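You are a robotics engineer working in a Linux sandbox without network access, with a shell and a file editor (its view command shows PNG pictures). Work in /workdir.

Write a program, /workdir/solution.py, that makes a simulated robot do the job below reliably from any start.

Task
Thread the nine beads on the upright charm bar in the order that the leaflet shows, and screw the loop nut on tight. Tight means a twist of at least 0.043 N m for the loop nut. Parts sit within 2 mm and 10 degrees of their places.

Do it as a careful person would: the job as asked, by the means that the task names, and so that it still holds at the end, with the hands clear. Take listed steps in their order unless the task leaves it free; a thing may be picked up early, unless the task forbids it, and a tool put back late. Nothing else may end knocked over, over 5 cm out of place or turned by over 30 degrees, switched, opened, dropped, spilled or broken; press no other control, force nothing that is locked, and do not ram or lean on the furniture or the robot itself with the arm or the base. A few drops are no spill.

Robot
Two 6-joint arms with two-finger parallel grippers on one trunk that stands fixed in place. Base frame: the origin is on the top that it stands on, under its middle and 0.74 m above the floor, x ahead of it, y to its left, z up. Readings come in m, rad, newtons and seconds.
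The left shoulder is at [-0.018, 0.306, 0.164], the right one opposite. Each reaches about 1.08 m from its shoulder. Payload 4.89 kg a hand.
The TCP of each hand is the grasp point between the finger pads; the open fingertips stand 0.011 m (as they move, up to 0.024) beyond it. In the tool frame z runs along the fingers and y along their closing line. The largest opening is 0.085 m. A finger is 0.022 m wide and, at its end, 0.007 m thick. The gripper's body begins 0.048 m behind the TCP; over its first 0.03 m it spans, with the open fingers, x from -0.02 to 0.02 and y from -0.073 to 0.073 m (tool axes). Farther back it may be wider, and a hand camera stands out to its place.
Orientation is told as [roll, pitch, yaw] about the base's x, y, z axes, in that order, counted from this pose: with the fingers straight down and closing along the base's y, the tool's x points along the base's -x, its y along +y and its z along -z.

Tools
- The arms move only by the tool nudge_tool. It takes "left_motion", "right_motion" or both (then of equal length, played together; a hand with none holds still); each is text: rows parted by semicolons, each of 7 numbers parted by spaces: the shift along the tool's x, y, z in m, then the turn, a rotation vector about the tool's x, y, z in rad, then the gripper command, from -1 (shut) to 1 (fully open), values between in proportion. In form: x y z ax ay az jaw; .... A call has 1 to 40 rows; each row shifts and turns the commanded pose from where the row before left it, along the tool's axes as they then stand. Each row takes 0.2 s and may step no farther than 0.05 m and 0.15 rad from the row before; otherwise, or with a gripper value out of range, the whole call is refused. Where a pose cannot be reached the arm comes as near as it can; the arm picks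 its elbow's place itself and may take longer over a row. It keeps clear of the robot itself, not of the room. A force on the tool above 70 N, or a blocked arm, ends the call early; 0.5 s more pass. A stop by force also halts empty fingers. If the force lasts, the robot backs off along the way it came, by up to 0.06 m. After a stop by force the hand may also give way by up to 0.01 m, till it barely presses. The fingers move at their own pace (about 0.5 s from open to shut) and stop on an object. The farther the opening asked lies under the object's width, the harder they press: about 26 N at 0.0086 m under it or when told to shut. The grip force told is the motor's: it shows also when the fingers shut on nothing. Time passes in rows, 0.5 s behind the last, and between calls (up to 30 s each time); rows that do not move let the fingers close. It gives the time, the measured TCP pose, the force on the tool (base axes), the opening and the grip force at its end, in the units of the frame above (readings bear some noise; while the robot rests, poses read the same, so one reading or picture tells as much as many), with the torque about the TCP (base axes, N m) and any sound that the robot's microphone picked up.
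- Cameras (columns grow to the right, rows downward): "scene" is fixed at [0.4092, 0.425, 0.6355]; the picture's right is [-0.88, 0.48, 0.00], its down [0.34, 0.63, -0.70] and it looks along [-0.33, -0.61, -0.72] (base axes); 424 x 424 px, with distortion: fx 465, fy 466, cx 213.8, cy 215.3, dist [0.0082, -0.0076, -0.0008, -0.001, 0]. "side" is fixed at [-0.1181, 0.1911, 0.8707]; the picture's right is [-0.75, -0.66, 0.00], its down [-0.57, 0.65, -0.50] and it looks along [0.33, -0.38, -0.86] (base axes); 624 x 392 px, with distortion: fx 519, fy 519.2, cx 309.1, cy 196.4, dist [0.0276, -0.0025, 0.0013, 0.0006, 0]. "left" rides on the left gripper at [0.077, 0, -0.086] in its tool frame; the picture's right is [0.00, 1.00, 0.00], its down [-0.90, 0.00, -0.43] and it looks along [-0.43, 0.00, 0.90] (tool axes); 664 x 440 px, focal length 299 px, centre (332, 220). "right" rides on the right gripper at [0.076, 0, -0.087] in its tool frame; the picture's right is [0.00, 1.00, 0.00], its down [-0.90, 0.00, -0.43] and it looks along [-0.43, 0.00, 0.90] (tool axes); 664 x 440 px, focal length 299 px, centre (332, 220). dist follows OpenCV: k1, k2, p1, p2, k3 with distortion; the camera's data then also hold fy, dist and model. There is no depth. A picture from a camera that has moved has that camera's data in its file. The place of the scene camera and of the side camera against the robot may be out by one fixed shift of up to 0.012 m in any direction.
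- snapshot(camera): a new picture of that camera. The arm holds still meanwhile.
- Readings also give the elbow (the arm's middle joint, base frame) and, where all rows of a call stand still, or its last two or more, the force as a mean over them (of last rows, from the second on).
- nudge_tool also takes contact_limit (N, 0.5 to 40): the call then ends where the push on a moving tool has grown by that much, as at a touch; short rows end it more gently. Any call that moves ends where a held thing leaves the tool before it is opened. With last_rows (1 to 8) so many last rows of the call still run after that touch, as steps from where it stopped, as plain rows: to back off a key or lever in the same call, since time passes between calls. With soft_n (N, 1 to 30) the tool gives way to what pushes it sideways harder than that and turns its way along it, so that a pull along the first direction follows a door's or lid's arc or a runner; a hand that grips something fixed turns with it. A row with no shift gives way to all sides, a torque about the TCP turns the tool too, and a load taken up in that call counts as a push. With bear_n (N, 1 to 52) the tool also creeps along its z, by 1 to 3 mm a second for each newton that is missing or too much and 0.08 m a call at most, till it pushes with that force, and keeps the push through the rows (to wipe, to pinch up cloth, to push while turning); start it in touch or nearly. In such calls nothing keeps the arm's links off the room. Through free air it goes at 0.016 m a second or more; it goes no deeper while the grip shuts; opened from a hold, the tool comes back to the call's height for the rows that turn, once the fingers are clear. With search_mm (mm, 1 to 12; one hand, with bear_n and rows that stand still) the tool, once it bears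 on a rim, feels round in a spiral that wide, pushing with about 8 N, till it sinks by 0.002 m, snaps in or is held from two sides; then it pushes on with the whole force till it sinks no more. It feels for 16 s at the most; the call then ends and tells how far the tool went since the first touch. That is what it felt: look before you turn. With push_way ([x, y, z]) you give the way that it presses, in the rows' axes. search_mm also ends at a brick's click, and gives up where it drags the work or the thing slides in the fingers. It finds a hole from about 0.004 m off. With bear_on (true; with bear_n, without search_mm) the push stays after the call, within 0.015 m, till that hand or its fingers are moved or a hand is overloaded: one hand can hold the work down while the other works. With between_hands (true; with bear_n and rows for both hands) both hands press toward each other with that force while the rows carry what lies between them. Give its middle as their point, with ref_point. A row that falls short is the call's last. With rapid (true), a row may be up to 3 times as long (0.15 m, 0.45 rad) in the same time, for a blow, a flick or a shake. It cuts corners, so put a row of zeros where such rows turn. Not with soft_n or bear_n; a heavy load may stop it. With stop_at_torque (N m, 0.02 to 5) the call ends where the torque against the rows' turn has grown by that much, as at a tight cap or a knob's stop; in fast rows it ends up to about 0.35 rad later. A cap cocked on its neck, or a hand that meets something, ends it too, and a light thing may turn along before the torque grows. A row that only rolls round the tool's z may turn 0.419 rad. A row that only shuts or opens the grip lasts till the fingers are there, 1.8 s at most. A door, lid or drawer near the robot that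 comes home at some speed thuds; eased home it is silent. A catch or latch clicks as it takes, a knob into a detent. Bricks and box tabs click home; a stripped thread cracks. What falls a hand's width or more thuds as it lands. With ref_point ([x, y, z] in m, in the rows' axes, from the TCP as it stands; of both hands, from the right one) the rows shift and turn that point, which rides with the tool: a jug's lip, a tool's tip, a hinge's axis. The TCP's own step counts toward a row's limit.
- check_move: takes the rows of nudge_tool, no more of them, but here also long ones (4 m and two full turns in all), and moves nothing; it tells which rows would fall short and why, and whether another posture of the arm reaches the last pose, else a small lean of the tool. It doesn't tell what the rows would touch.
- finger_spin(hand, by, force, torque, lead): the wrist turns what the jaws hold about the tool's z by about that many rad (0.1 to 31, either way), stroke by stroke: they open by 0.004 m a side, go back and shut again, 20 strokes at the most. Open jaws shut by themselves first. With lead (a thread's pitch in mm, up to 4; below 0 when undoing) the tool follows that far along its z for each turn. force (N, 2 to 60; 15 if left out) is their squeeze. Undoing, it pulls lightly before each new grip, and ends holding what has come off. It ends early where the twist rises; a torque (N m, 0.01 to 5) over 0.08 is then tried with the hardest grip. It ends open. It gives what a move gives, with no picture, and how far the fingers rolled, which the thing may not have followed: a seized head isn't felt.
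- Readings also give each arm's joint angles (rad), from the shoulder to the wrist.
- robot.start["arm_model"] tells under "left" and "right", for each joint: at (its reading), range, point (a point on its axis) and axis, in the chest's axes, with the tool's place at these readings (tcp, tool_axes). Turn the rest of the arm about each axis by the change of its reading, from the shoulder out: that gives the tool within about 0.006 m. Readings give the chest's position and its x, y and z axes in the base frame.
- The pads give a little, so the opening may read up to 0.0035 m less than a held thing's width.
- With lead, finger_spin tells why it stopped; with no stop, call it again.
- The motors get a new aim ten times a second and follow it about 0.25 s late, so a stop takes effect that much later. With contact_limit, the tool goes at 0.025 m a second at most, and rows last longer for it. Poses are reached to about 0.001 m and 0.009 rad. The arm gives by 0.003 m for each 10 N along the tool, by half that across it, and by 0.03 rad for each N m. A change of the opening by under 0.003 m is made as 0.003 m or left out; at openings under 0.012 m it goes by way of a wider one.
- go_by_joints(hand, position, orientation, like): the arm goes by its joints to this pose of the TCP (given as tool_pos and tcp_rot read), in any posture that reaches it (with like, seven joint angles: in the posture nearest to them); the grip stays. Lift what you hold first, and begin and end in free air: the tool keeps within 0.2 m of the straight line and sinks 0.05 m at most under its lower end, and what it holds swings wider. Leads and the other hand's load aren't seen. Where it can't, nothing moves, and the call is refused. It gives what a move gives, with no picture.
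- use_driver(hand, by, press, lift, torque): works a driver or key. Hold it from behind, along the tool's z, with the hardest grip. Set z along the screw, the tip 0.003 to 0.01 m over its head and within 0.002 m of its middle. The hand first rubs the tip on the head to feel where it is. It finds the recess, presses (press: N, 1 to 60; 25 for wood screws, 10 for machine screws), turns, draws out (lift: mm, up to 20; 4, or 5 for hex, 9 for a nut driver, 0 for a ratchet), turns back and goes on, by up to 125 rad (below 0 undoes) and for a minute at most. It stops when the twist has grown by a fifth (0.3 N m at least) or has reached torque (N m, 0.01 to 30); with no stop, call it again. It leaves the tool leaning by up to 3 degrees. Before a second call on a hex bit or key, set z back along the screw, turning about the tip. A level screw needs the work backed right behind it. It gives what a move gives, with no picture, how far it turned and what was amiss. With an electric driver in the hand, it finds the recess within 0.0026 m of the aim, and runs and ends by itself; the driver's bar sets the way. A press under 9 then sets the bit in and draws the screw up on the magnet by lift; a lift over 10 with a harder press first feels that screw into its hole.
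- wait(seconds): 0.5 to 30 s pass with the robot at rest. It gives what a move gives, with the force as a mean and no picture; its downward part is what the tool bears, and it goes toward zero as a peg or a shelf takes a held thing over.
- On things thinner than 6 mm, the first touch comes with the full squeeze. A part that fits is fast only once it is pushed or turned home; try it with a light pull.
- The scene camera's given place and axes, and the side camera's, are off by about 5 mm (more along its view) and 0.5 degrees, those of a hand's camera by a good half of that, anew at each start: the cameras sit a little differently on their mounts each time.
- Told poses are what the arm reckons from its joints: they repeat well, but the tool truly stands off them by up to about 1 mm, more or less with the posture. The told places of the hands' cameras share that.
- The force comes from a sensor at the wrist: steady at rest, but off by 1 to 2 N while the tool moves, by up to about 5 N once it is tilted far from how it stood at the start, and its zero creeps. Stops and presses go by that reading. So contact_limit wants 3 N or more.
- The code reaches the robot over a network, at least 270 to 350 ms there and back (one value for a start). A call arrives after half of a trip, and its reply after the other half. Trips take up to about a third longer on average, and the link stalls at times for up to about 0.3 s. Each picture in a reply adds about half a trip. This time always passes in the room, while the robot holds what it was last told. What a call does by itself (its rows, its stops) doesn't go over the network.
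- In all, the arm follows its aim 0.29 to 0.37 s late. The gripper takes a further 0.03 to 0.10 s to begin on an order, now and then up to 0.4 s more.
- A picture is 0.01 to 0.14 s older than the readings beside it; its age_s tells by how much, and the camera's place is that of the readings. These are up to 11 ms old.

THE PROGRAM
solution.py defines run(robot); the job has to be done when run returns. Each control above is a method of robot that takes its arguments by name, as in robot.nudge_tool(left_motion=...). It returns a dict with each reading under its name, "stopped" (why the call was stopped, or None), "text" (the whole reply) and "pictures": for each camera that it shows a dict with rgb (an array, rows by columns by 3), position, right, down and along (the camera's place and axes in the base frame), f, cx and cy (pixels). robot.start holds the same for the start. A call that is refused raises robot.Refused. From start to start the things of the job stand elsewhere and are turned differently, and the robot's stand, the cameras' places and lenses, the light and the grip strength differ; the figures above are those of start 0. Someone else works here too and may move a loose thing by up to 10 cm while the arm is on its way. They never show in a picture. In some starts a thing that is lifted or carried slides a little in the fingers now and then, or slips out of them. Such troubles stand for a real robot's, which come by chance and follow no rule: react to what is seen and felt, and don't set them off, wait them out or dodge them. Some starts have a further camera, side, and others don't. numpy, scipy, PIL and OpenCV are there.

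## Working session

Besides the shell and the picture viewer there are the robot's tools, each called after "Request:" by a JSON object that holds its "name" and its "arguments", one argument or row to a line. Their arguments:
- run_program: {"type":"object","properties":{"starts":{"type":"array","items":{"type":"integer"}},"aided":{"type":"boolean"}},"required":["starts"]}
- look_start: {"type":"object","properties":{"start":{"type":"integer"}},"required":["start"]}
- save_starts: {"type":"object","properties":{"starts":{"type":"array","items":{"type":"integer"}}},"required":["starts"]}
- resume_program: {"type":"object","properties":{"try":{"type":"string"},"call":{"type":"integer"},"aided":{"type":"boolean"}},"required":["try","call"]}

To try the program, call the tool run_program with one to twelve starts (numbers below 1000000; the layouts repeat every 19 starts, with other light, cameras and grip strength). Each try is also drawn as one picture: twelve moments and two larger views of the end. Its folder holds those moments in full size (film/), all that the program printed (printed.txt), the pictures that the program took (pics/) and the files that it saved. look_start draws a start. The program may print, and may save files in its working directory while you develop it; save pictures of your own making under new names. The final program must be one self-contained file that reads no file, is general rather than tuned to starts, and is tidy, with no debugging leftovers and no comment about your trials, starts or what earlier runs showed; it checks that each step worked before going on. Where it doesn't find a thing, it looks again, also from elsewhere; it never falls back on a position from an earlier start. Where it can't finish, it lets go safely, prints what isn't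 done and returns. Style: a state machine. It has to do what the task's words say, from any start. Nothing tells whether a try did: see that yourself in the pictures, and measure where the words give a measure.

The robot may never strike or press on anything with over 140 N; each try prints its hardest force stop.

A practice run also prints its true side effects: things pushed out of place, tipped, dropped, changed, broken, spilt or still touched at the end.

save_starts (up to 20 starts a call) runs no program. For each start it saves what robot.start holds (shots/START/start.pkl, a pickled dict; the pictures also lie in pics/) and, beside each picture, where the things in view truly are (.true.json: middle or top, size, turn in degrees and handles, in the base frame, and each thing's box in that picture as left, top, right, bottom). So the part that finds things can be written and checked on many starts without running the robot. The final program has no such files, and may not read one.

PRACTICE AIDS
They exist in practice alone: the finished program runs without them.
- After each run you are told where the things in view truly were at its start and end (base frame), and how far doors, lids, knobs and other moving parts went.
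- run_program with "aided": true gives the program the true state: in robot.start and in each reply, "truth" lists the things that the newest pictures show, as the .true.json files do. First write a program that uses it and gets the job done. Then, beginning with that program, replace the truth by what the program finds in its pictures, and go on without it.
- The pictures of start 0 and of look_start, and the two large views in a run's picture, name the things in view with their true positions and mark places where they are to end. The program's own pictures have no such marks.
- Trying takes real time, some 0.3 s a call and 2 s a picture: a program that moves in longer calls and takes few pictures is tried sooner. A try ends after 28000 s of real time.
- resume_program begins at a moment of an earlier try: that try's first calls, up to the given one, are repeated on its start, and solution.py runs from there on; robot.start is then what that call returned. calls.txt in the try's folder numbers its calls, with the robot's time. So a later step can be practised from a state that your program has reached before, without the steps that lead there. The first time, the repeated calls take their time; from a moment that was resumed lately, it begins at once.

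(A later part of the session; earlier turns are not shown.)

```bash
cd /workdir; cat > ov.py <<'E'
import pickle,json,glob,os,numpy as np
for s in range(19):
    if not os.path.exists(f'shots/{s}'): continue
    d=pickle.load(open(f'shots/{s}/start.pkl','rb'))
    T={}
    for f in glob.glob(f'shots/{s}/pics/*.true.json'):
        for t in json.load(open(f))['things']:
            T[(t['name'],tuple(t['centre']))]=t
    print('=== start',s,list(d['pictures']),'L',d['left_tool_pos'],d['left_tcp_rot'],'R',d['right_tool_pos'],d['right_tcp_rot'],'chest',d['chest position'])
    for c in ('scene','side'):
        if c in d['pictures']:
            p=d['pictures'][c]; print('  ',c,p['position'],p['along'],p['f'],p['rgb'].shape)
    for k,t in sorted(T.items()):
        print('   ',t['name'],t['centre'],t['size'],t['yaw'],t['tilt'],t['foot_top_z'])
E
python3 ov.py
```

```text
=== start 0 ['scene', 'right', 'left', 'side'] L [0.4738, -0.027, 0.2952] [0.001, 0.0, 0.0] R [0.3257, -0.7776, 0.3674] [0.0, 0.0, 0.0] chest [0.0001, -0.0001, 0.164]
   scene [0.4092 0.425  0.6355] [-0.3308 -0.612  -0.7183] 465.0 (424, 424, 3)
   side [-0.1181  0.1911  0.8707] [ 0.3319 -0.3791 -0.8638] 519.0 (392, 624, 3)
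    barrel bead [0.122, -0.305, 0.011] [0.015, 0.015, 0.013] -89.0 0 [0.004, 0.017]
    barrel bead [0.171, -0.256, 0.01] [0.017, 0.017, 0.012] -89.0 0 [0.004, 0.016]
    barrel bead [0.183, -0.008, 0.01] [0.017, 0.017, 0.012] -92.0 0 [0.004, 0.016]
    barrel bead [0.221, -0.255, 0.011] [0.015, 0.015, 0.013] -89.0 0 [0.004, 0.017]
    bead tray [0.234, 0.014, 0.005] [0.125, 0.175, 0.009] -92.0 0 [0.0, 0.009]
    charm bar [0.26, -0.142, 0.094] [0.045, 0.012, 0.163] -90.0 1 [0.012, 0.176]
    charm leaflet [0.488, -0.127, 0.133] [0.42, 0.193, 0.265] -91.0 0 [0.0, 0.265]
    drum bead [0.185, 0.04, 0.012] [0.022, 0.022, 0.016] -92.0 0 [0.004, 0.02]
    loop nut [0.121, -0.257, 0.017] [0.014, 0.014, 0.026] -64.0 0 [0.004, 0.03]
    ribbed bead [0.222, -0.303, 0.008] [0.016, 0.016, 0.008] -89.0 0 [0.004, 0.012]
    ribbed bead [0.235, 0.038, 0.008] [0.016, 0.016, 0.008] -92.0 0 [0.004, 0.012]
    ring bead [0.172, -0.304, 0.008] [0.017, 0.017, 0.008] -89.0 0 [0.004, 0.012]
    ring bead [0.283, -0.012, 0.008] [0.017, 0.017, 0.008] -92.0 0 [0.004, 0.012]
    spare bead [0.233, -0.01, 0.01] [0.017, 0.017, 0.012] -92.0 0 [0.004, 0.016]
    spare bead [0.285, 0.036, 0.011] [0.015, 0.015, 0.013] -92.0 0 [0.004, 0.017]
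    square stone [0.325, 0.135, 0.01] [0.014, 0.014, 0.012] -117.0 0 [0.004, 0.016]
=== start 1 ['scene', 'right', 'left', 'side'] L [0.5499, 0.1111, 0.2881] [0.002, 0.002, 0.0] R [0.5259, -0.4992, 0.3817] [0.0, -0.004, -0.002] chest [-0.0001, -0.0, 0.1639]
   scene [-0.0939 -0.023   0.8302] [ 0.4268 -0.1486 -0.892 ] 224.5 (424, 424, 3)
   side [ 0.4262 -0.0275  1.052 ] [-0.261  -0.0803 -0.962 ] 494.3 (392, 624, 3)
    barrel bead [0.157, -0.239, 0.011] [0.015, 0.015, 0.013] -111.0 0 [0.004, 0.017]
    barrel bead [0.221, -0.211, 0.01] [0.017, 0.017, 0.012] -111.0 0 [0.004, 0.016]
    barrel bead [0.233, 0.02, 0.01] [0.017, 0.017, 0.012] -79.0 0 [0.004, 0.016]
    barrel bead [0.267, -0.229, 0.011] [0.015, 0.015, 0.013] -111.0 0 [0.004, 0.017]
    charm leaflet [0.525, -0.103, 0.133] [0.42, 0.193, 0.265] -90.0 0 [0.0, 0.265]
    collar leaflet [0.559, 0.395, 0.133] [0.42, 0.193, 0.265] -90.0 0 [0.0, 0.265]
    drop stone [0.326, 0.186, 0.01] [0.016, 0.022, 0.012] -66.0 0 [0.004, 0.016]
    drum bead [0.223, 0.067, 0.012] [0.022, 0.022, 0.016] -79.0 0 [0.004, 0.02]
    loop nut [0.174, -0.194, 0.017] [0.014, 0.014, 0.026] -86.0 0 [0.004, 0.03]
    ribbed bead [0.25, -0.274, 0.008] [0.016, 0.016, 0.008] -111.0 0 [0.004, 0.012]
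    ribbed bead [0.272, 0.077, 0.008] [0.016, 0.016, 0.008] -79.0 0 [0.004, 0.012]
    ring bead [0.204, -0.256, 0.008] [0.017, 0.017, 0.008] -111.0 0 [0.004, 0.012]
    ring bead [0.331, 0.039, 0.008] [0.017, 0.017, 0.008] -79.0 0 [0.004, 0.012]
    spare bead [0.322, 0.087, 0.011] [0.015, 0.015, 0.013] -79.0 0 [0.004, 0.017]
    spare stone [0.378, 0.236, 0.01] [0.016, 0.022, 0.012] -70.0 0 [0.004, 0.016]
    square stone [0.375, 0.185, 0.01] [0.014, 0.014, 0.012] -117.0 0 [0.004, 0.016]
=== start 2 ['scene', 'right', 'left', 'side'] L [0.5611, -0.0086, 0.3617] [0.0, 0.0, 0.0] R [0.3314, -0.7395, 0.317] [0.0, 0.0, -0.002] chest [0.0001, -0.0001, 0.164]
   scene [-0.154   0.242   0.7532] [ 0.56   -0.4497 -0.6958] 513.5 (424, 424, 3)
   side [0.5856 0.4286 0.5571] [-0.4299 -0.7387 -0.5192] 491.9 (392, 624, 3)
    barrel bead [0.174, -0.314, 0.011] [0.015, 0.015, 0.013] -80.0 0 [0.004, 0.017]
    barrel bead [0.215, -0.259, 0.01] [0.017, 0.017, 0.012] -80.0 0 [0.004, 0.016]
    barrel bead [0.258, -0.015, 0.01] [0.017, 0.017, 0.012] -93.0 0 [0.004, 0.016]
    barrel bead [0.265, -0.25, 0.011] [0.015, 0.015, 0.013] -80.0 0 [0.004, 0.017]
    bead tray [0.31, 0.006, 0.005] [0.125, 0.175, 0.009] -93.0 0 [0.0, 0.009]
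    charm bar [0.31, -0.142, 0.094] [0.045, 0.012, 0.163] -90.0 1 [0.012, 0.176]
    charm leaflet [0.555, -0.191, 0.133] [0.42, 0.193, 0.265] -80.0 0 [0.0, 0.265]
    drum bead [0.261, 0.033, 0.012] [0.022, 0.022, 0.016] -93.0 0 [0.004, 0.02]
    loop nut [0.166, -0.267, 0.017] [0.014, 0.014, 0.026] -55.0 0 [0.004, 0.03]
    ribbed bead [0.273, -0.298, 0.008] [0.016, 0.016, 0.008] -80.0 0 [0.004, 0.012]
    ribbed bead [0.311, 0.03, 0.008] [0.016, 0.016, 0.008] -93.0 0 [0.004, 0.012]
    ring bead [0.223, -0.306, 0.008] [0.017, 0.017, 0.008] -80.0 0 [0.004, 0.012]
    ring bead [0.358, -0.021, 0.008] [0.017, 0.017, 0.008] -93.0 0 [0.004, 0.012]
    spare bead [0.308, -0.018, 0.01] [0.017, 0.017, 0.012] -93.0 0 [0.004, 0.016]
    spare bead [0.361, 0.027, 0.011] [0.015, 0.015, 0.013] -93.0 0 [0.004, 0.017]
    square stone [0.375, 0.135, 0.01] [0.014, 0.014, 0.012] -117.0 0 [0.004, 0.016]
=== start 3 ['scene', 'right', 'left', 'side'] L [0.5334, 0.1734, 0.3265] [-0.002, 0.0, -0.002] R [0.4756, -0.2964, 0.3004] [-0.002, 0.0, 0.003] chest [0.0, -0.0, 0.1641]
   scene [ 0.0897 -0.749   0.6862] [ 0.2365  0.7215 -0.6508] 495.0 (424, 424, 3)
   side [ 0.2822 -0.2341  1.0289] [-0.1536  0.1951 -0.9687] 492.0 (392, 624, 3)
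    barrel bead [0.195, -0.218, 0.011] [0.015, 0.015, 0.013] -78.0 0 [0.004, 0.017]
    barrel bead [0.2, 0.076, 0.01] [0.017, 0.017, 0.012] -82.0 0 [0.004, 0.016]
    barrel bead [0.234, -0.161, 0.01] [0.017, 0.017, 0.012] -78.0 0 [0.004, 0.016]
    barrel bead [0.283, -0.151, 0.011] [0.015, 0.015, 0.013] -78.0 0 [0.004, 0.017]
    bead tray [0.239, -0.184, 0.005] [0.125, 0.175, 0.009] -78.0 0 [0.0, 0.009]
    charm leaflet [0.524, -0.172, 0.133] [0.42, 0.193, 0.265] -84.0 0 [0.0, 0.265]
    collar leaflet [0.509, 0.445, 0.133] [0.42, 0.193, 0.265] -90.0 0 [0.0, 0.265]
    drum bead [0.194, 0.124, 0.012] [0.022, 0.022, 0.016] -82.0 0 [0.004, 0.02]
    loop nut [0.185, -0.171, 0.017] [0.014, 0.014, 0.026] -53.0 0 [0.004, 0.03]
    ribbed bead [0.243, 0.131, 0.008] [0.016, 0.016, 0.008] -82.0 0 [0.004, 0.012]
    ribbed bead [0.293, -0.198, 0.008] [0.016, 0.016, 0.008] -78.0 0 [0.004, 0.012]
    ring bead [0.244, -0.208, 0.008] [0.017, 0.017, 0.008] -78.0 0 [0.004, 0.012]
    ring bead [0.299, 0.09, 0.008] [0.017, 0.017, 0.008] -82.0 0 [0.004, 0.012]
    spare bead [0.293, 0.137, 0.011] [0.015, 0.015, 0.013] -82.0 0 [0.004, 0.017]
    spare stone [0.328, 0.286, 0.01] [0.016, 0.022, 0.012] -70.0 0 [0.004, 0.016]
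    square stone [0.325, 0.235, 0.01] [0.014, 0.014, 0.012] -117.0 0 [0.004, 0.016]
=== start 4 ['scene', 'right', 'left', 'side'] L [0.5495, 0.1137, 0.3138] [0.0, -0.002, 0.0] R [0.4617, -0.4039, 0.2848] [0.0, -0.002, 0.0] chest [-0.0002, -0.0, 0.1641]
   scene [ 0.112  -0.7962  0.7221] [ 0.2675  0.662  -0.7001] 566.5 (424, 424, 3)
   side [0.0349 0.6432 0.4836] [ 0.2745 -0.8797 -0.3883] 500.0 (392, 624, 3)
    barrel bead [0.17, 0.033, 0.01] [0.017, 0.017, 0.012] -94.0 0 [0.004, 0.016]
    barrel bead [0.219, -0.253, 0.011] [0.015, 0.015, 0.013] -83.0 0 [0.004, 0.017]
    barrel bead [0.263, -0.199, 0.01] [0.017, 0.017, 0.012] -83.0 0 [0.004, 0.016]
    barrel bead [0.313, -0.193, 0.011] [0.015, 0.015, 0.013] -83.0 0 [0.004, 0.017]
    bead tray [0.266, -0.223, 0.005] [0.125, 0.175, 0.009] -83.0 0 [0.0, 0.009]
    charm leaflet [0.529, -0.152, 0.133] [0.42, 0.193, 0.265] -103.0 0 [0.0, 0.265]
    collar leaflet [0.509, 0.395, 0.133] [0.42, 0.193, 0.265] -90.0 0 [0.0, 0.265]
    drum bead [0.173, 0.08, 0.012] [0.022, 0.022, 0.016] -94.0 0 [0.004, 0.02]
    loop nut [0.213, -0.205, 0.017] [0.014, 0.014, 0.026] -58.0 0 [0.004, 0.03]
    ribbed bead [0.223, 0.077, 0.008] [0.016, 0.016, 0.008] -94.0 0 [0.004, 0.012]
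    ribbed bead [0.318, -0.241, 0.008] [0.016, 0.016, 0.008] -83.0 0 [0.004, 0.012]
    ring bead [0.269, -0.247, 0.008] [0.017, 0.017, 0.008] -83.0 0 [0.004, 0.012]
    ring bead [0.269, 0.025, 0.008] [0.017, 0.017, 0.008] -94.0 0 [0.004, 0.012]
    spare bead [0.273, 0.073, 0.011] [0.015, 0.015, 0.013] -94.0 0 [0.004, 0.017]
    spare stone [0.328, 0.236, 0.01] [0.016, 0.022, 0.012] -70.0 0 [0.004, 0.016]
    square stone [0.325, 0.185, 0.01] [0.014, 0.014, 0.012] -117.0 0 [0.004, 0.016]
=== start 5 ['scene', 'right', 'left', 'side'] L [0.5418, 0.145, 0.3698] [0.0, 0.0, 0.0] R [0.6368, -0.4444, 0.3331] [0.0, 0.0, 0.0] chest [0.0, 0.0001, 0.164]
   scene [ 0.3532 -0.8342  0.7936] [ 0.1551  0.7382 -0.6566] 542.9 (424, 424, 3)
   side [0.0295 0.6671 0.49  ] [ 0.3038 -0.865  -0.3994] 510.8 (392, 624, 3)
    barrel bead [0.195, 0.075, 0.01] [0.017, 0.017, 0.012] -97.0 0 [0.004, 0.016]
    barrel bead [0.237, -0.242, 0.011] [0.015, 0.015, 0.013] -82.0 0 [0.004, 0.017]
    barrel bead [0.279, -0.187, 0.01] [0.017, 0.017, 0.012] -82.0 0 [0.004, 0.016]
    barrel bead [0.329, -0.18, 0.011] [0.015, 0.015, 0.013] -82.0 0 [0.004, 0.017]
    charm leaflet [0.508, -0.018, 0.133] [0.42, 0.193, 0.265] -95.0 0 [0.0, 0.265]
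    collar leaflet [0.509, 0.445, 0.133] [0.42, 0.193, 0.265] -90.0 0 [0.0, 0.265]
    drum bead [0.2, 0.123, 0.012] [0.022, 0.022, 0.016] -97.0 0 [0.004, 0.02]
    loop nut [0.23, -0.194, 0.017] [0.014, 0.014, 0.026] -57.0 0 [0.004, 0.03]
    ribbed bead [0.25, 0.117, 0.008] [0.016, 0.016, 0.008] -97.0 0 [0.004, 0.012]
    ribbed bead [0.336, -0.227, 0.008] [0.016, 0.016, 0.008] -82.0 0 [0.004, 0.012]
    ring bead [0.286, -0.234, 0.008] [0.017, 0.017, 0.008] -82.0 0 [0.004, 0.012]
    ring bead [0.294, 0.064, 0.008] [0.017, 0.017, 0.008] -97.0 0 [0.004, 0.012]
    spare bead [0.3, 0.111, 0.011] [0.015, 0.015, 0.013] -97.0 0 [0.004, 0.017]
    square stone [0.325, 0.235, 0.01] [0.014, 0.014, 0.012] -117.0 0 [0.004, 0.016]
=== start 6 ['scene', 'right', 'left', 'side'] L [0.5375, 0.1619, 0.3563] [-0.002, -0.002, 0.003] R [0.6026, -0.4515, 0.3202] [0.001, 0.002, 0.0] chest [0.0, -0.0, 0.164]
   scene [0.4781 0.7098 0.4673] [-0.3096 -0.8836 -0.3512] 539.9 (424, 424, 3)
   side [-0.0804 -0.1324  1.0759] [ 0.3587  0.0124 -0.9334] 408.2 (392, 624, 3)
    barrel bead [0.126, 0.057, 0.01] [0.017, 0.017, 0.012] -78.0 0 [0.004, 0.016]
    barrel bead [0.203, -0.219, 0.011] [0.015, 0.015, 0.013] -108.0 0 [0.004, 0.017]
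    barrel bead [0.265, -0.188, 0.01] [0.017, 0.017, 0.012] -108.0 0 [0.004, 0.016]
    barrel bead [0.313, -0.203, 0.011] [0.015, 0.015, 0.013] -108.0 0 [0.004, 0.017]
    charm leaflet [0.537, -0.017, 0.133] [0.42, 0.193, 0.265] -83.0 0 [0.0, 0.265]
    collar leaflet [0.509, 0.445, 0.133] [0.42, 0.193, 0.265] -90.0 0 [0.0, 0.265]
    drop stone [0.276, 0.236, 0.01] [0.016, 0.022, 0.012] -66.0 0 [0.004, 0.016]
    drum bead [0.117, 0.104, 0.012] [0.022, 0.022, 0.016] -78.0 0 [0.004, 0.02]
    loop nut [0.217, -0.173, 0.017] [0.014, 0.014, 0.026] -83.0 0 [0.004, 0.03]
    ribbed bead [0.166, 0.114, 0.008] [0.016, 0.016, 0.008] -78.0 0 [0.004, 0.012]
    ribbed bead [0.298, -0.249, 0.008] [0.016, 0.016, 0.008] -108.0 0 [0.004, 0.012]
    ring bead [0.224, 0.077, 0.008] [0.017, 0.017, 0.008] -78.0 0 [0.004, 0.012]
    ring bead [0.25, -0.234, 0.008] [0.017, 0.017, 0.008] -108.0 0 [0.004, 0.012]
    spare stone [0.328, 0.286, 0.01] [0.016, 0.022, 0.012] -70.0 0 [0.004, 0.016]
    square stone [0.325, 0.235, 0.01] [0.014, 0.014, 0.012] -117.0 0 [0.004, 0.016]
=== start 8 ['scene', 'right', 'left', 'side'] L [0.5536, 0.0919, 0.3325] [-0.002, -0.002, 0.0] R [0.5438, -0.4429, 0.3843] [0.0, 0.002, -0.002] chest [-0.0001, -0.0, 0.1638]
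   scene [ 0.6042 -0.8857  0.5541] [-0.4331  0.8006 -0.4141] 547.2 (424, 424, 3)
   side [-0.3286  0.3488  0.554 ] [ 0.673  -0.6065 -0.4233] 505.8 (392, 624, 3)
    barrel bead [0.168, -0.262, 0.011] [0.015, 0.015, 0.013] -81.0 0 [0.004, 0.017]
    barrel bead [0.209, -0.206, 0.01] [0.017, 0.017, 0.012] -81.0 0 [0.004, 0.016]
    barrel bead [0.247, 0.005, 0.01] [0.017, 0.017, 0.012] -71.0 0 [0.004, 0.016]
    barrel bead [0.259, -0.198, 0.011] [0.015, 0.015, 0.013] -81.0 0 [0.004, 0.017]
    charm leaflet [0.566, -0.065, 0.133] [0.42, 0.193, 0.265] -84.0 0 [0.0, 0.265]
    collar leaflet [0.559, 0.395, 0.133] [0.42, 0.193, 0.265] -90.0 0 [0.0, 0.265]
    drop stone [0.326, 0.186, 0.01] [0.016, 0.022, 0.012] -66.0 0 [0.004, 0.016]
    drum bead [0.231, 0.051, 0.012] [0.022, 0.022, 0.016] -71.0 0 [0.004, 0.02]
    loop nut [0.16, -0.214, 0.017] [0.014, 0.014, 0.026] -56.0 0 [0.004, 0.03]
    ribbed bead [0.266, -0.246, 0.008] [0.016, 0.016, 0.008] -81.0 0 [0.004, 0.012]
    ribbed bead [0.279, 0.067, 0.008] [0.016, 0.016, 0.008] -71.0 0 [0.004, 0.012]
    ring bead [0.217, -0.254, 0.008] [0.017, 0.017, 0.008] -81.0 0 [0.004, 0.012]
    ring bead [0.342, 0.038, 0.008] [0.017, 0.017, 0.008] -71.0 0 [0.004, 0.012]
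    spare bead [0.326, 0.083, 0.011] [0.015, 0.015, 0.013] -71.0 0 [0.004, 0.017]
    spare stone [0.378, 0.236, 0.01] [0.016, 0.022, 0.012] -70.0 0 [0.004, 0.016]
    square stone [0.375, 0.185, 0.01] [0.014, 0.014, 0.012] -117.0 0 [0.004, 0.016]
=== start 9 ['scene', 'right', 'left', 'side'] L [0.5348, 0.17, 0.3538] [0.0, 0.0, 0.0] R [0.5428, -0.2539, 0.3324] [0.0, 0.0, 0.0] chest [0.0001, -0.0, 0.164]
   scene [ 0.0562 -0.7986  0.427 ] [ 0.4158  0.8524 -0.3169] 562.8 (424, 424, 3)
   side [ 0.2032 -0.2035  1.0007] [ 0.0459  0.2738 -0.9607] 497.5 (392, 624, 3)
    barrel bead [0.231, 0.063, 0.01] [0.017, 0.017, 0.012] -79.0 0 [0.004, 0.016]
    barrel bead [0.236, -0.22, 0.011] [0.015, 0.015, 0.013] -99.0 0 [0.004, 0.017]
    barrel bead [0.293, -0.18, 0.01] [0.017, 0.017, 0.012] -99.0 0 [0.004, 0.016]
    barrel bead [0.342, -0.188, 0.011] [0.015, 0.015, 0.013] -99.0 0 [0.004, 0.017]
    bead tray [0.289, -0.204, 0.005] [0.125, 0.175, 0.009] -99.0 0 [0.0, 0.009]
    charm leaflet [0.553, -0.064, 0.133] [0.42, 0.193, 0.265] -84.0 0 [0.0, 0.265]
    collar leaflet [0.509, 0.445, 0.133] [0.42, 0.193, 0.265] -90.0 0 [0.0, 0.265]
    drum bead [0.221, 0.11, 0.012] [0.022, 0.022, 0.016] -79.0 0 [0.004, 0.02]
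    loop nut [0.244, -0.172, 0.017] [0.014, 0.014, 0.026] -74.0 0 [0.004, 0.03]
    ribbed bead [0.27, 0.12, 0.008] [0.016, 0.016, 0.008] -79.0 0 [0.004, 0.012]
    ribbed bead [0.335, -0.235, 0.008] [0.016, 0.016, 0.008] -99.0 0 [0.004, 0.012]
    ring bead [0.286, -0.227, 0.008] [0.017, 0.017, 0.008] -99.0 0 [0.004, 0.012]
    ring bead [0.329, 0.082, 0.008] [0.017, 0.017, 0.008] -79.0 0 [0.004, 0.012]
    spare bead [0.319, 0.129, 0.011] [0.015, 0.015, 0.013] -79.0 0 [0.004, 0.017]
    spare stone [0.328, 0.286, 0.01] [0.016, 0.022, 0.012] -70.0 0 [0.004, 0.016]
    square stone [0.325, 0.235, 0.01] [0.014, 0.014, 0.012] -117.0 0 [0.004, 0.016]
=== start 10 ['scene', 'right', 'left', 'side'] L [0.5582, 0.0505, 0.3497] [0.002, 0.002, 0.004] R [0.5531, -0.4176, 0.3802] [0.0, -0.002, 0.0] chest [-0.0001, 0.0001, 0.164]
   scene [0.6045 0.4977 0.6065] [-0.4341 -0.7103 -0.5541] 508.1 (424, 424, 3)
   side [-0.0211 -0.83    0.6074] [ 0.4255  0.7565 -0.4967] 519.0 (392, 624, 3)
    barrel bead [0.224, -0.296, 0.011] [0.015, 0.015, 0.013] -87.0 0 [0.004, 0.017]
    barrel bead [0.271, -0.245, 0.01] [0.017, 0.017, 0.012] -87.0 0 [0.004, 0.016]
    barrel bead [0.289, 0.021, 0.01] [0.017, 0.017, 0.012] -82.0 0 [0.004, 0.016]
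    barrel bead [0.321, -0.242, 0.011] [0.015, 0.015, 0.013] -87.0 0 [0.004, 0.017]
    bead tray [0.335, 0.052, 0.005] [0.125, 0.175, 0.009] -82.0 0 [0.0, 0.009]
    charm bar [0.31, -0.092, 0.094] [0.045, 0.012, 0.163] -90.0 1 [0.012, 0.176]
    charm leaflet [0.567, -0.135, 0.133] [0.42, 0.193, 0.265] -85.0 0 [0.0, 0.265]
    drum bead [0.282, 0.068, 0.012] [0.022, 0.022, 0.016] -82.0 0 [0.004, 0.02]
    loop nut [0.221, -0.248, 0.017] [0.014, 0.014, 0.026] -62.0 0 [0.004, 0.03]
    ribbed bead [0.324, -0.29, 0.008] [0.016, 0.016, 0.008] -87.0 0 [0.004, 0.012]
    ribbed bead [0.332, 0.075, 0.008] [0.016, 0.016, 0.008] -82.0 0 [0.004, 0.012]
    ring bead [0.274, -0.293, 0.008] [0.017, 0.017, 0.008] -87.0 0 [0.004, 0.012]
    ring bead [0.388, 0.035, 0.008] [0.017, 0.017, 0.008] -82.0 0 [0.004, 0.012]
    spare bead [0.338, 0.028, 0.01] [0.017, 0.017, 0.012] -82.0 0 [0.004, 0.016]
    spare bead [0.381, 0.083, 0.011] [0.015, 0.015, 0.013] -82.0 0 [0.004, 0.017]
    square stone [0.375, 0.185, 0.01] [0.014, 0.014, 0.012] -117.0 0 [0.004, 0.016]
=== start 11 ['scene', 'right', 'left', 'side'] L [0.5589, 0.0492, 0.38] [0.0, 0.0, 0.0] R [0.5992, -0.5233, 0.3067] [0.0, 0.0, -0.002] chest [0.0001, -0.0001, 0.1641]
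   scene [ 0.3613 -0.2537  1.0802] [-0.129   0.1523 -0.9799] 522.4 (424, 424, 3)
   side [-0.3774  0.2953  0.4529] [ 0.757  -0.5599 -0.3369] 519.0 (392, 624, 3)
    barrel bead [0.175, -0.258, 0.011] [0.015, 0.015, 0.013] -112.0 0 [0.004, 0.017]
    barrel bead [0.229, 0.015, 0.01] [0.017, 0.017, 0.012] -100.0 0 [0.004, 0.016]
    barrel bead [0.24, -0.232, 0.01] [0.017, 0.017, 0.012] -112.0 0 [0.004, 0.016]
    barrel bead [0.286, -0.251, 0.011] [0.015, 0.015, 0.013] -112.0 0 [0.004, 0.017]
    charm leaflet [0.533, -0.141, 0.133] [0.42, 0.193, 0.265] -82.0 0 [0.0, 0.265]
    drum bead [0.238, 0.062, 0.012] [0.022, 0.022, 0.016] -100.0 0 [0.004, 0.02]
    loop nut [0.193, -0.213, 0.017] [0.014, 0.014, 0.026] -87.0 0 [0.004, 0.03]
    ribbed bead [0.268, -0.295, 0.008] [0.016, 0.016, 0.008] -112.0 0 [0.004, 0.012]
    ribbed bead [0.287, 0.053, 0.008] [0.016, 0.016, 0.008] -100.0 0 [0.004, 0.012]
    ring bead [0.222, -0.276, 0.008] [0.017, 0.017, 0.008] -112.0 0 [0.004, 0.012]
    ring bead [0.328, -0.003, 0.008] [0.017, 0.017, 0.008] -100.0 0 [0.004, 0.012]
    spare bead [0.336, 0.045, 0.011] [0.015, 0.015, 0.013] -100.0 0 [0.004, 0.017]
=== start 12 ['scene', 'right', 'left', 'side'] L [0.5989, 0.1373, 0.293] [0.0, 0.0, 0.0] R [0.4896, -0.2735, 0.3437] [0.0, -0.002, 0.0] chest [0.0001, 0.0, 0.164]
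   scene [-0.4206  0.3524  0.5179] [ 0.718  -0.5571 -0.4174] 539.8 (424, 424, 3)
   side [ 0.0246 -0.2863  0.9955] [ 0.2776  0.3525 -0.8937] 480.6 (392, 624, 3)
    barrel bead [0.147, 0.059, 0.01] [0.017, 0.017, 0.012] -86.0 0 [0.004, 0.016]
    barrel bead [0.189, -0.203, 0.011] [0.015, 0.015, 0.013] -103.0 0 [0.004, 0.017]
    barrel bead [0.248, -0.168, 0.01] [0.017, 0.017, 0.012] -103.0 0 [0.004, 0.016]
    barrel bead [0.297, -0.179, 0.011] [0.015, 0.015, 0.013] -103.0 0 [0.004, 0.017]
    bead tray [0.243, -0.191, 0.005] [0.125, 0.175, 0.009] -103.0 0 [0.0, 0.009]
    charm bar [0.26, -0.042, 0.094] [0.045, 0.012, 0.163] -90.0 1 [0.012, 0.176]
    charm leaflet [0.522, -0.063, 0.133] [0.42, 0.193, 0.265] -79.0 0 [0.0, 0.265]
    collar leaflet [0.509, 0.445, 0.133] [0.42, 0.193, 0.265] -90.0 0 [0.0, 0.265]
    drum bead [0.143, 0.107, 0.012] [0.022, 0.022, 0.016] -86.0 0 [0.004, 0.02]
    loop nut [0.199, -0.157, 0.017] [0.014, 0.014, 0.026] -78.0 0 [0.004, 0.03]
    ribbed bead [0.193, 0.111, 0.008] [0.016, 0.016, 0.008] -86.0 0 [0.004, 0.012]
    ribbed bead [0.286, -0.225, 0.008] [0.016, 0.016, 0.008] -103.0 0 [0.004, 0.012]
    ring bead [0.238, -0.214, 0.008] [0.017, 0.017, 0.008] -103.0 0 [0.004, 0.012]
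    ring bead [0.247, 0.067, 0.008] [0.017, 0.017, 0.008] -86.0 0 [0.004, 0.012]
    spare stone [0.328, 0.286, 0.01] [0.016, 0.022, 0.012] -70.0 0 [0.004, 0.016]
    square stone [0.325, 0.235, 0.01] [0.014, 0.014, 0.012] -117.0 0 [0.004, 0.016]
=== start 13 ['scene', 'right', 'left', 'side'] L [0.5611, 0.0033, 0.3178] [0.0, 0.0, 0.0] R [0.3097, -0.7787, 0.3286] [0.0, 0.0, -0.002] chest [0.0001, 0.0001, 0.164]
   scene [0.2172 0.5561 0.5794] [ 0.1823 -0.8014 -0.5696] 515.3 (424, 424, 3)
   side [ 0.6201 -1.2349  0.354 ] [-0.3412  0.9271 -0.1549] 519.0 (392, 624, 3)
    barrel bead [0.144, -0.017, 0.01] [0.017, 0.017, 0.012] -95.0 0 [0.004, 0.016]
    barrel bead [0.218, -0.329, 0.011] [0.015, 0.015, 0.013] -101.0 0 [0.004, 0.017]
    barrel bead [0.276, -0.292, 0.01] [0.017, 0.017, 0.012] -101.0 0 [0.004, 0.016]
    barrel bead [0.325, -0.301, 0.011] [0.015, 0.015, 0.013] -101.0 0 [0.004, 0.017]
    charm bar [0.31, -0.142, 0.094] [0.045, 0.012, 0.163] -90.0 1 [0.012, 0.176]
    charm leaflet [0.562, -0.246, 0.133] [0.42, 0.193, 0.265] -101.0 0 [0.0, 0.265]
    collar leaflet [0.559, 0.345, 0.133] [0.42, 0.193, 0.265] -90.0 0 [0.0, 0.265]
    drop stone [0.326, 0.136, 0.01] [0.016, 0.022, 0.012] -66.0 0 [0.004, 0.016]
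    drum bead [0.148, 0.031, 0.012] [0.022, 0.022, 0.016] -95.0 0 [0.004, 0.02]
    loop nut [0.227, -0.282, 0.017] [0.014, 0.014, 0.026] -76.0 0 [0.004, 0.03]
    ribbed bead [0.198, 0.027, 0.008] [0.016, 0.016, 0.008] -95.0 0 [0.004, 0.012]
    ribbed bead [0.316, -0.348, 0.008] [0.016, 0.016, 0.008] -101.0 0 [0.004, 0.012]
    ring bead [0.244, -0.026, 0.008] [0.017, 0.017, 0.008] -95.0 0 [0.004, 0.012]
    ring bead [0.267, -0.339, 0.008] [0.017, 0.017, 0.008] -101.0 0 [0.004, 0.012]
    spare stone [0.378, 0.186, 0.01] [0.016, 0.022, 0.012] -70.0 0 [0.004, 0.016]
    square stone [0.375, 0.135, 0.01] [0.014, 0.014, 0.012] -117.0 0 [0.004, 0.016]
=== start 14 ['scene', 'right', 'left', 'side'] L [0.5378, 0.1609, 0.3486] [0.0, -0.002, 0.0] R [0.6699, -0.3838, 0.3045] [-0.002, 0.0, 0.0] chest [-0.0001, 0.0, 0.1639]
   scene [0.1976 0.6544 0.6584] [ 0.1551 -0.7803 -0.6059] 446.2 (424, 424, 3)
   side [ 0.4226 -0.8766  0.6596] [-0.0683  0.8444 -0.5314] 510.0 (392, 624, 3)
    barrel bead [0.146, -0.191, 0.011] [0.015, 0.015, 0.013] -95.0 0 [0.004, 0.017]
    barrel bead [0.2, -0.148, 0.01] [0.017, 0.017, 0.012] -95.0 0 [0.004, 0.016]
    barrel bead [0.25, -0.153, 0.011] [0.015, 0.015, 0.013] -95.0 0 [0.004, 0.017]
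    barrel bead [0.268, 0.052, 0.01] [0.017, 0.017, 0.012] -78.0 0 [0.004, 0.016]
    charm leaflet [0.582, -0.121, 0.133] [0.42, 0.193, 0.265] -99.0 0 [0.0, 0.265]
    collar leaflet [0.559, 0.445, 0.133] [0.42, 0.193, 0.265] -90.0 0 [0.0, 0.265]
    drop stone [0.326, 0.236, 0.01] [0.016, 0.022, 0.012] -66.0 0 [0.004, 0.016]
    drum bead [0.258, 0.099, 0.012] [0.022, 0.022, 0.016] -78.0 0 [0.004, 0.02]
    loop nut [0.151, -0.143, 0.017] [0.014, 0.014, 0.026] -70.0 0 [0.004, 0.03]
    ribbed bead [0.246, -0.2, 0.008] [0.016, 0.016, 0.008] -95.0 0 [0.004, 0.012]
    ribbed bead [0.307, 0.11, 0.008] [0.016, 0.016, 0.008] -78.0 0 [0.004, 0.012]
    ring bead [0.196, -0.196, 0.008] [0.017, 0.017, 0.008] -95.0 0 [0.004, 0.012]
    ring bead [0.366, 0.073, 0.008] [0.017, 0.017, 0.008] -78.0 0 [0.004, 0.012]
    spare bead [0.356, 0.12, 0.011] [0.015, 0.015, 0.013] -78.0 0 [0.004, 0.017]
    spare stone [0.378, 0.286, 0.01] [0.016, 0.022, 0.012] -70.0 0 [0.004, 0.016]
    square stone [0.375, 0.235, 0.01] [0.014, 0.014, 0.012] -117.0 0 [0.004, 0.016]
=== start 15 ['scene', 'right', 'left', 'side'] L [0.5472, 0.1242, 0.311] [0.0, -0.001, 0.0] R [0.5675, -0.2599, 0.347] [0.0, 0.0, 0.0] chest [0.0001, 0.0, 0.1641]
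   scene [-0.0964 -0.0015  0.8252] [ 0.3842 -0.0093 -0.9232] 175.2 (424, 424, 3)
   side [ 0.1854 -0.7222  0.6913] [ 0.1343  0.7603 -0.6356] 519.0 (392, 624, 3)
    barrel bead [0.168, -0.2, 0.011] [0.015, 0.015, 0.013] -91.0 0 [0.004, 0.017]
    barrel bead [0.205, 0.078, 0.01] [0.017, 0.017, 0.012] -96.0 0 [0.004, 0.016]
    barrel bead [0.219, -0.153, 0.01] [0.017, 0.017, 0.012] -91.0 0 [0.004, 0.016]
    barrel bead [0.269, -0.154, 0.011] [0.015, 0.015, 0.013] -91.0 0 [0.004, 0.017]
    charm bar [0.26, -0.042, 0.094] [0.045, 0.012, 0.163] -90.0 1 [0.012, 0.176]
    charm leaflet [0.547, -0.099, 0.133] [0.42, 0.193, 0.265] -88.0 0 [0.0, 0.265]
    collar leaflet [0.509, 0.445, 0.133] [0.42, 0.193, 0.265] -90.0 0 [0.0, 0.265]
    drum bead [0.21, 0.125, 0.012] [0.022, 0.022, 0.016] -96.0 0 [0.004, 0.02]
    loop nut [0.169, -0.152, 0.017] [0.014, 0.014, 0.026] -66.0 0 [0.004, 0.03]
    ribbed bead [0.26, 0.12, 0.008] [0.016, 0.016, 0.008] -96.0 0 [0.004, 0.012]
    ribbed bead [0.268, -0.202, 0.008] [0.016, 0.016, 0.008] -91.0 0 [0.004, 0.012]
    ring bead [0.218, -0.201, 0.008] [0.017, 0.017, 0.008] -91.0 0 [0.004, 0.012]
    ring bead [0.305, 0.067, 0.008] [0.017, 0.017, 0.008] -96.0 0 [0.004, 0.012]
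    spare bead [0.31, 0.115, 0.011] [0.015, 0.015, 0.013] -96.0 0 [0.004, 0.017]
    spare stone [0.328, 0.286, 0.01] [0.016, 0.022, 0.012] -70.0 0 [0.004, 0.016]
    square stone [0.325, 0.235, 0.01] [0.014, 0.014, 0.012] -117.0 0 [0.004, 0.016]
=== start 16 ['scene', 'right', 'left', 'side'] L [0.6023, 0.1893, 0.2916] [0.0, -0.003, 0.0] R [0.536, -0.4003, 0.381] [0.0, 0.0, 0.0] chest [-0.0001, 0.0001, 0.164]
   scene [-0.1009 -0.0174  0.8237] [ 0.3477 -0.1022 -0.932 ] 179.1 (424, 424, 3)
   side [ 0.4521 -0.9681  0.3835] [-0.309   0.9261 -0.2162] 519.0 (392, 624, 3)
    barrel bead [0.15, 0.048, 0.01] [0.017, 0.017, 0.012] -78.0 0 [0.004, 0.016]
    barrel bead [0.17, -0.229, 0.011] [0.015, 0.015, 0.013] -84.0 0 [0.004, 0.017]
    barrel bead [0.215, -0.176, 0.01] [0.017, 0.017, 0.012] -84.0 0 [0.004, 0.016]
    barrel bead [0.265, -0.171, 0.011] [0.015, 0.015, 0.013] -84.0 0 [0.004, 0.017]
    charm leaflet [0.496, -0.096, 0.133] [0.42, 0.193, 0.265] -87.0 0 [0.0, 0.265]
    collar leaflet [0.509, 0.445, 0.133] [0.42, 0.193, 0.265] -90.0 0 [0.0, 0.265]
    drop stone [0.276, 0.236, 0.01] [0.016, 0.022, 0.012] -66.0 0 [0.004, 0.016]
    drop stone [0.276, 0.287, 0.01] [0.016, 0.022, 0.012] -62.0 0 [0.004, 0.016]
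    drum bead [0.141, 0.095, 0.012] [0.022, 0.022, 0.016] -78.0 0 [0.004, 0.02]
    loop nut [0.165, -0.181, 0.017] [0.014, 0.014, 0.026] -59.0 0 [0.004, 0.03]
    ribbed bead [0.189, 0.106, 0.008] [0.016, 0.016, 0.008] -78.0 0 [0.004, 0.012]
    ribbed bead [0.269, -0.219, 0.008] [0.016, 0.016, 0.008] -84.0 0 [0.004, 0.012]
    ring bead [0.219, -0.224, 0.008] [0.017, 0.017, 0.008] -84.0 0 [0.004, 0.012]
    spare stone [0.328, 0.286, 0.01] [0.016, 0.022, 0.012] -70.0 0 [0.004, 0.016]
    square stone [0.325, 0.235, 0.01] [0.014, 0.014, 0.012] -117.0 0 [0.004, 0.016]
    stone tray [0.275, 0.26, 0.005] [0.125, 0.175, 0.009] -90.0 0 [0.0, 0.009]
=== start 17 ['scene', 'right', 'left', 'side'] L [0.462, 0.1099, 0.3901] [0.0, 0.0, -0.001] R [0.5066, -0.338, 0.3247] [0.0, -0.001, -0.002] chest [-0.0, -0.0, 0.1639]
   scene [0.1224 0.6246 0.6081] [ 0.1762 -0.825  -0.537 ] 450.9 (424, 424, 3)
   side [-0.0858 -0.052   0.974 ] [ 0.4045 -0.021  -0.9143] 443.1 (392, 624, 3)
    barrel bead [0.197, 0.055, 0.01] [0.017, 0.017, 0.012] -73.0 0 [0.004, 0.016]
    barrel bead [0.206, -0.242, 0.011] [0.015, 0.015, 0.013] -68.0 0 [0.004, 0.017]
    barrel bead [0.234, -0.178, 0.01] [0.017, 0.017, 0.012] -68.0 0 [0.004, 0.016]
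    barrel bead [0.28, -0.159, 0.011] [0.015, 0.015, 0.013] -68.0 0 [0.004, 0.017]
    bead tray [0.243, -0.201, 0.005] [0.125, 0.175, 0.009] -68.0 0 [0.0, 0.009]
    charm bar [0.26, -0.042, 0.094] [0.045, 0.012, 0.163] -90.0 1 [0.012, 0.176]
    charm leaflet [0.521, -0.108, 0.133] [0.42, 0.193, 0.265] -98.0 0 [0.0, 0.265]
    drum bead [0.183, 0.1, 0.012] [0.022, 0.022, 0.016] -73.0 0 [0.004, 0.02]
    loop nut [0.187, -0.197, 0.017] [0.014, 0.014, 0.026] -43.0 0 [0.004, 0.03]
    ribbed bead [0.231, 0.115, 0.008] [0.016, 0.016, 0.008] -73.0 0 [0.004, 0.012]
    ribbed bead [0.298, -0.204, 0.008] [0.016, 0.016, 0.008] -68.0 0 [0.004, 0.012]
    ring bead [0.252, -0.223, 0.008] [0.017, 0.017, 0.008] -68.0 0 [0.004, 0.012]
    ring bead [0.293, 0.084, 0.008] [0.017, 0.017, 0.008] -73.0 0 [0.004, 0.012]
    spare bead [0.245, 0.07, 0.01] [0.017, 0.017, 0.012] -73.0 0 [0.004, 0.016]
    spare bead [0.278, 0.13, 0.011] [0.015, 0.015, 0.013] -73.0 0 [0.004, 0.017]
    square stone [0.325, 0.235, 0.01] [0.014, 0.014, 0.012] -117.0 0 [0.004, 0.016]
=== start 18 ['scene', 'right', 'left', 'side'] L [0.5662, 0.2407, 0.3384] [0.0, 0.0, 0.0] R [0.4835, -0.2846, 0.3555] [0.0, 0.0, 0.0] chest [0.0, -0.0002, 0.1638]
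   scene [ 0.5579 -0.8117  0.4225] [-0.3771  0.8681 -0.3229] 535.6 (424, 424, 3)
   side [-0.0859  0.0024  1.0163] [ 0.3952 -0.0164 -0.9184] 419.6 (392, 624, 3)
    barrel bead [0.169, 0.069, 0.01] [0.017, 0.017, 0.012] -85.0 0 [0.004, 0.016]
    barrel bead [0.236, -0.205, 0.011] [0.015, 0.015, 0.013] -89.0 0 [0.004, 0.017]
    barrel bead [0.284, -0.156, 0.01] [0.017, 0.017, 0.012] -89.0 0 [0.004, 0.016]
    barrel bead [0.334, -0.154, 0.011] [0.015, 0.015, 0.013] -89.0 0 [0.004, 0.017]
    bead tray [0.285, -0.18, 0.005] [0.125, 0.175, 0.009] -89.0 0 [0.0, 0.009]
    charm leaflet [0.533, -0.134, 0.133] [0.42, 0.193, 0.265] -83.0 0 [0.0, 0.265]
    collar leaflet [0.509, 0.445, 0.133] [0.42, 0.193, 0.265] -90.0 0 [0.0, 0.265]
    drop stone [0.276, 0.236, 0.01] [0.016, 0.022, 0.012] -66.0 0 [0.004, 0.016]
    drum bead [0.165, 0.117, 0.012] [0.022, 0.022, 0.016] -85.0 0 [0.004, 0.02]
    loop nut [0.234, -0.157, 0.017] [0.014, 0.014, 0.026] -64.0 0 [0.004, 0.03]
    ribbed bead [0.214, 0.121, 0.008] [0.016, 0.016, 0.008] -85.0 0 [0.004, 0.012]
    ribbed bead [0.336, -0.202, 0.008] [0.016, 0.016, 0.008] -89.0 0 [0.004, 0.012]
    ring bead [0.268, 0.078, 0.008] [0.017, 0.017, 0.008] -85.0 0 [0.004, 0.012]
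    ring bead [0.286, -0.204, 0.008] [0.017, 0.017, 0.008] -89.0 0 [0.004, 0.012]
    spare stone [0.328, 0.286, 0.01] [0.016, 0.022, 0.012] -70.0 0 [0.004, 0.016]
    square stone [0.325, 0.235, 0.01] [0.014, 0.014, 0.012] -117.0 0 [0.004, 0.016]
```

```bash
cd /workdir; mkdir -p view; cat > mont.py <<'E'
import cv2,sys,numpy as np
def mont(files,cols,out,scale=1.0,labels=None):
    ims=[cv2.imread(f) if isinstance(f,str) else f for f in files]
    ims=[cv2.resize(i,None,fx=scale,fy=scale,interpolation=cv2.INTER_AREA if scale<1 else cv2.INTER_CUBIC) for i in ims]
    h=max(i.shape[0] for i in ims); w=max(i.shape[1] for i in ims)
    rows=(len(ims)+cols-1)//cols
    M=np.zeros((rows*h,cols*w,3),np.uint8)
    for k,i in enumerate(ims):
        r,c=divmod(k,cols); M[r*h:r*h+i.shape[0],c*w:c*w+i.shape[1]]=i
        if labels: cv2.putText(M,str(labels[k]),(c*w+3,r*h+14),0,0.5,(0,255,255),1)
    cv2.imwrite(out,M)
if __name__=='__main__':
    mont(sys.argv[4:],int(sys.argv[2]),sys.argv[1],float(sys.argv[3]),[f.split('/')[-3][-6:]+'/'+f.split('/')[-1][:-4] if f.count('/')>=2 else f for f in sys.argv[4:]])
E
python3 mont.py view/side.png 3 1 shots/{0,1,2,3,4,5,6,8,9}/pics/000_side.png
python3 mont.py view/scene.png 4 1 shots/{0,1,2,3,4,5,6,8,9,10,11,12}/pics/000_scene.png
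python3 mont.py view/left.png 3 1 shots/{0,1,2,3,4,5,6,8,9}/pics/000_left.png
```

```text
(no output)
```

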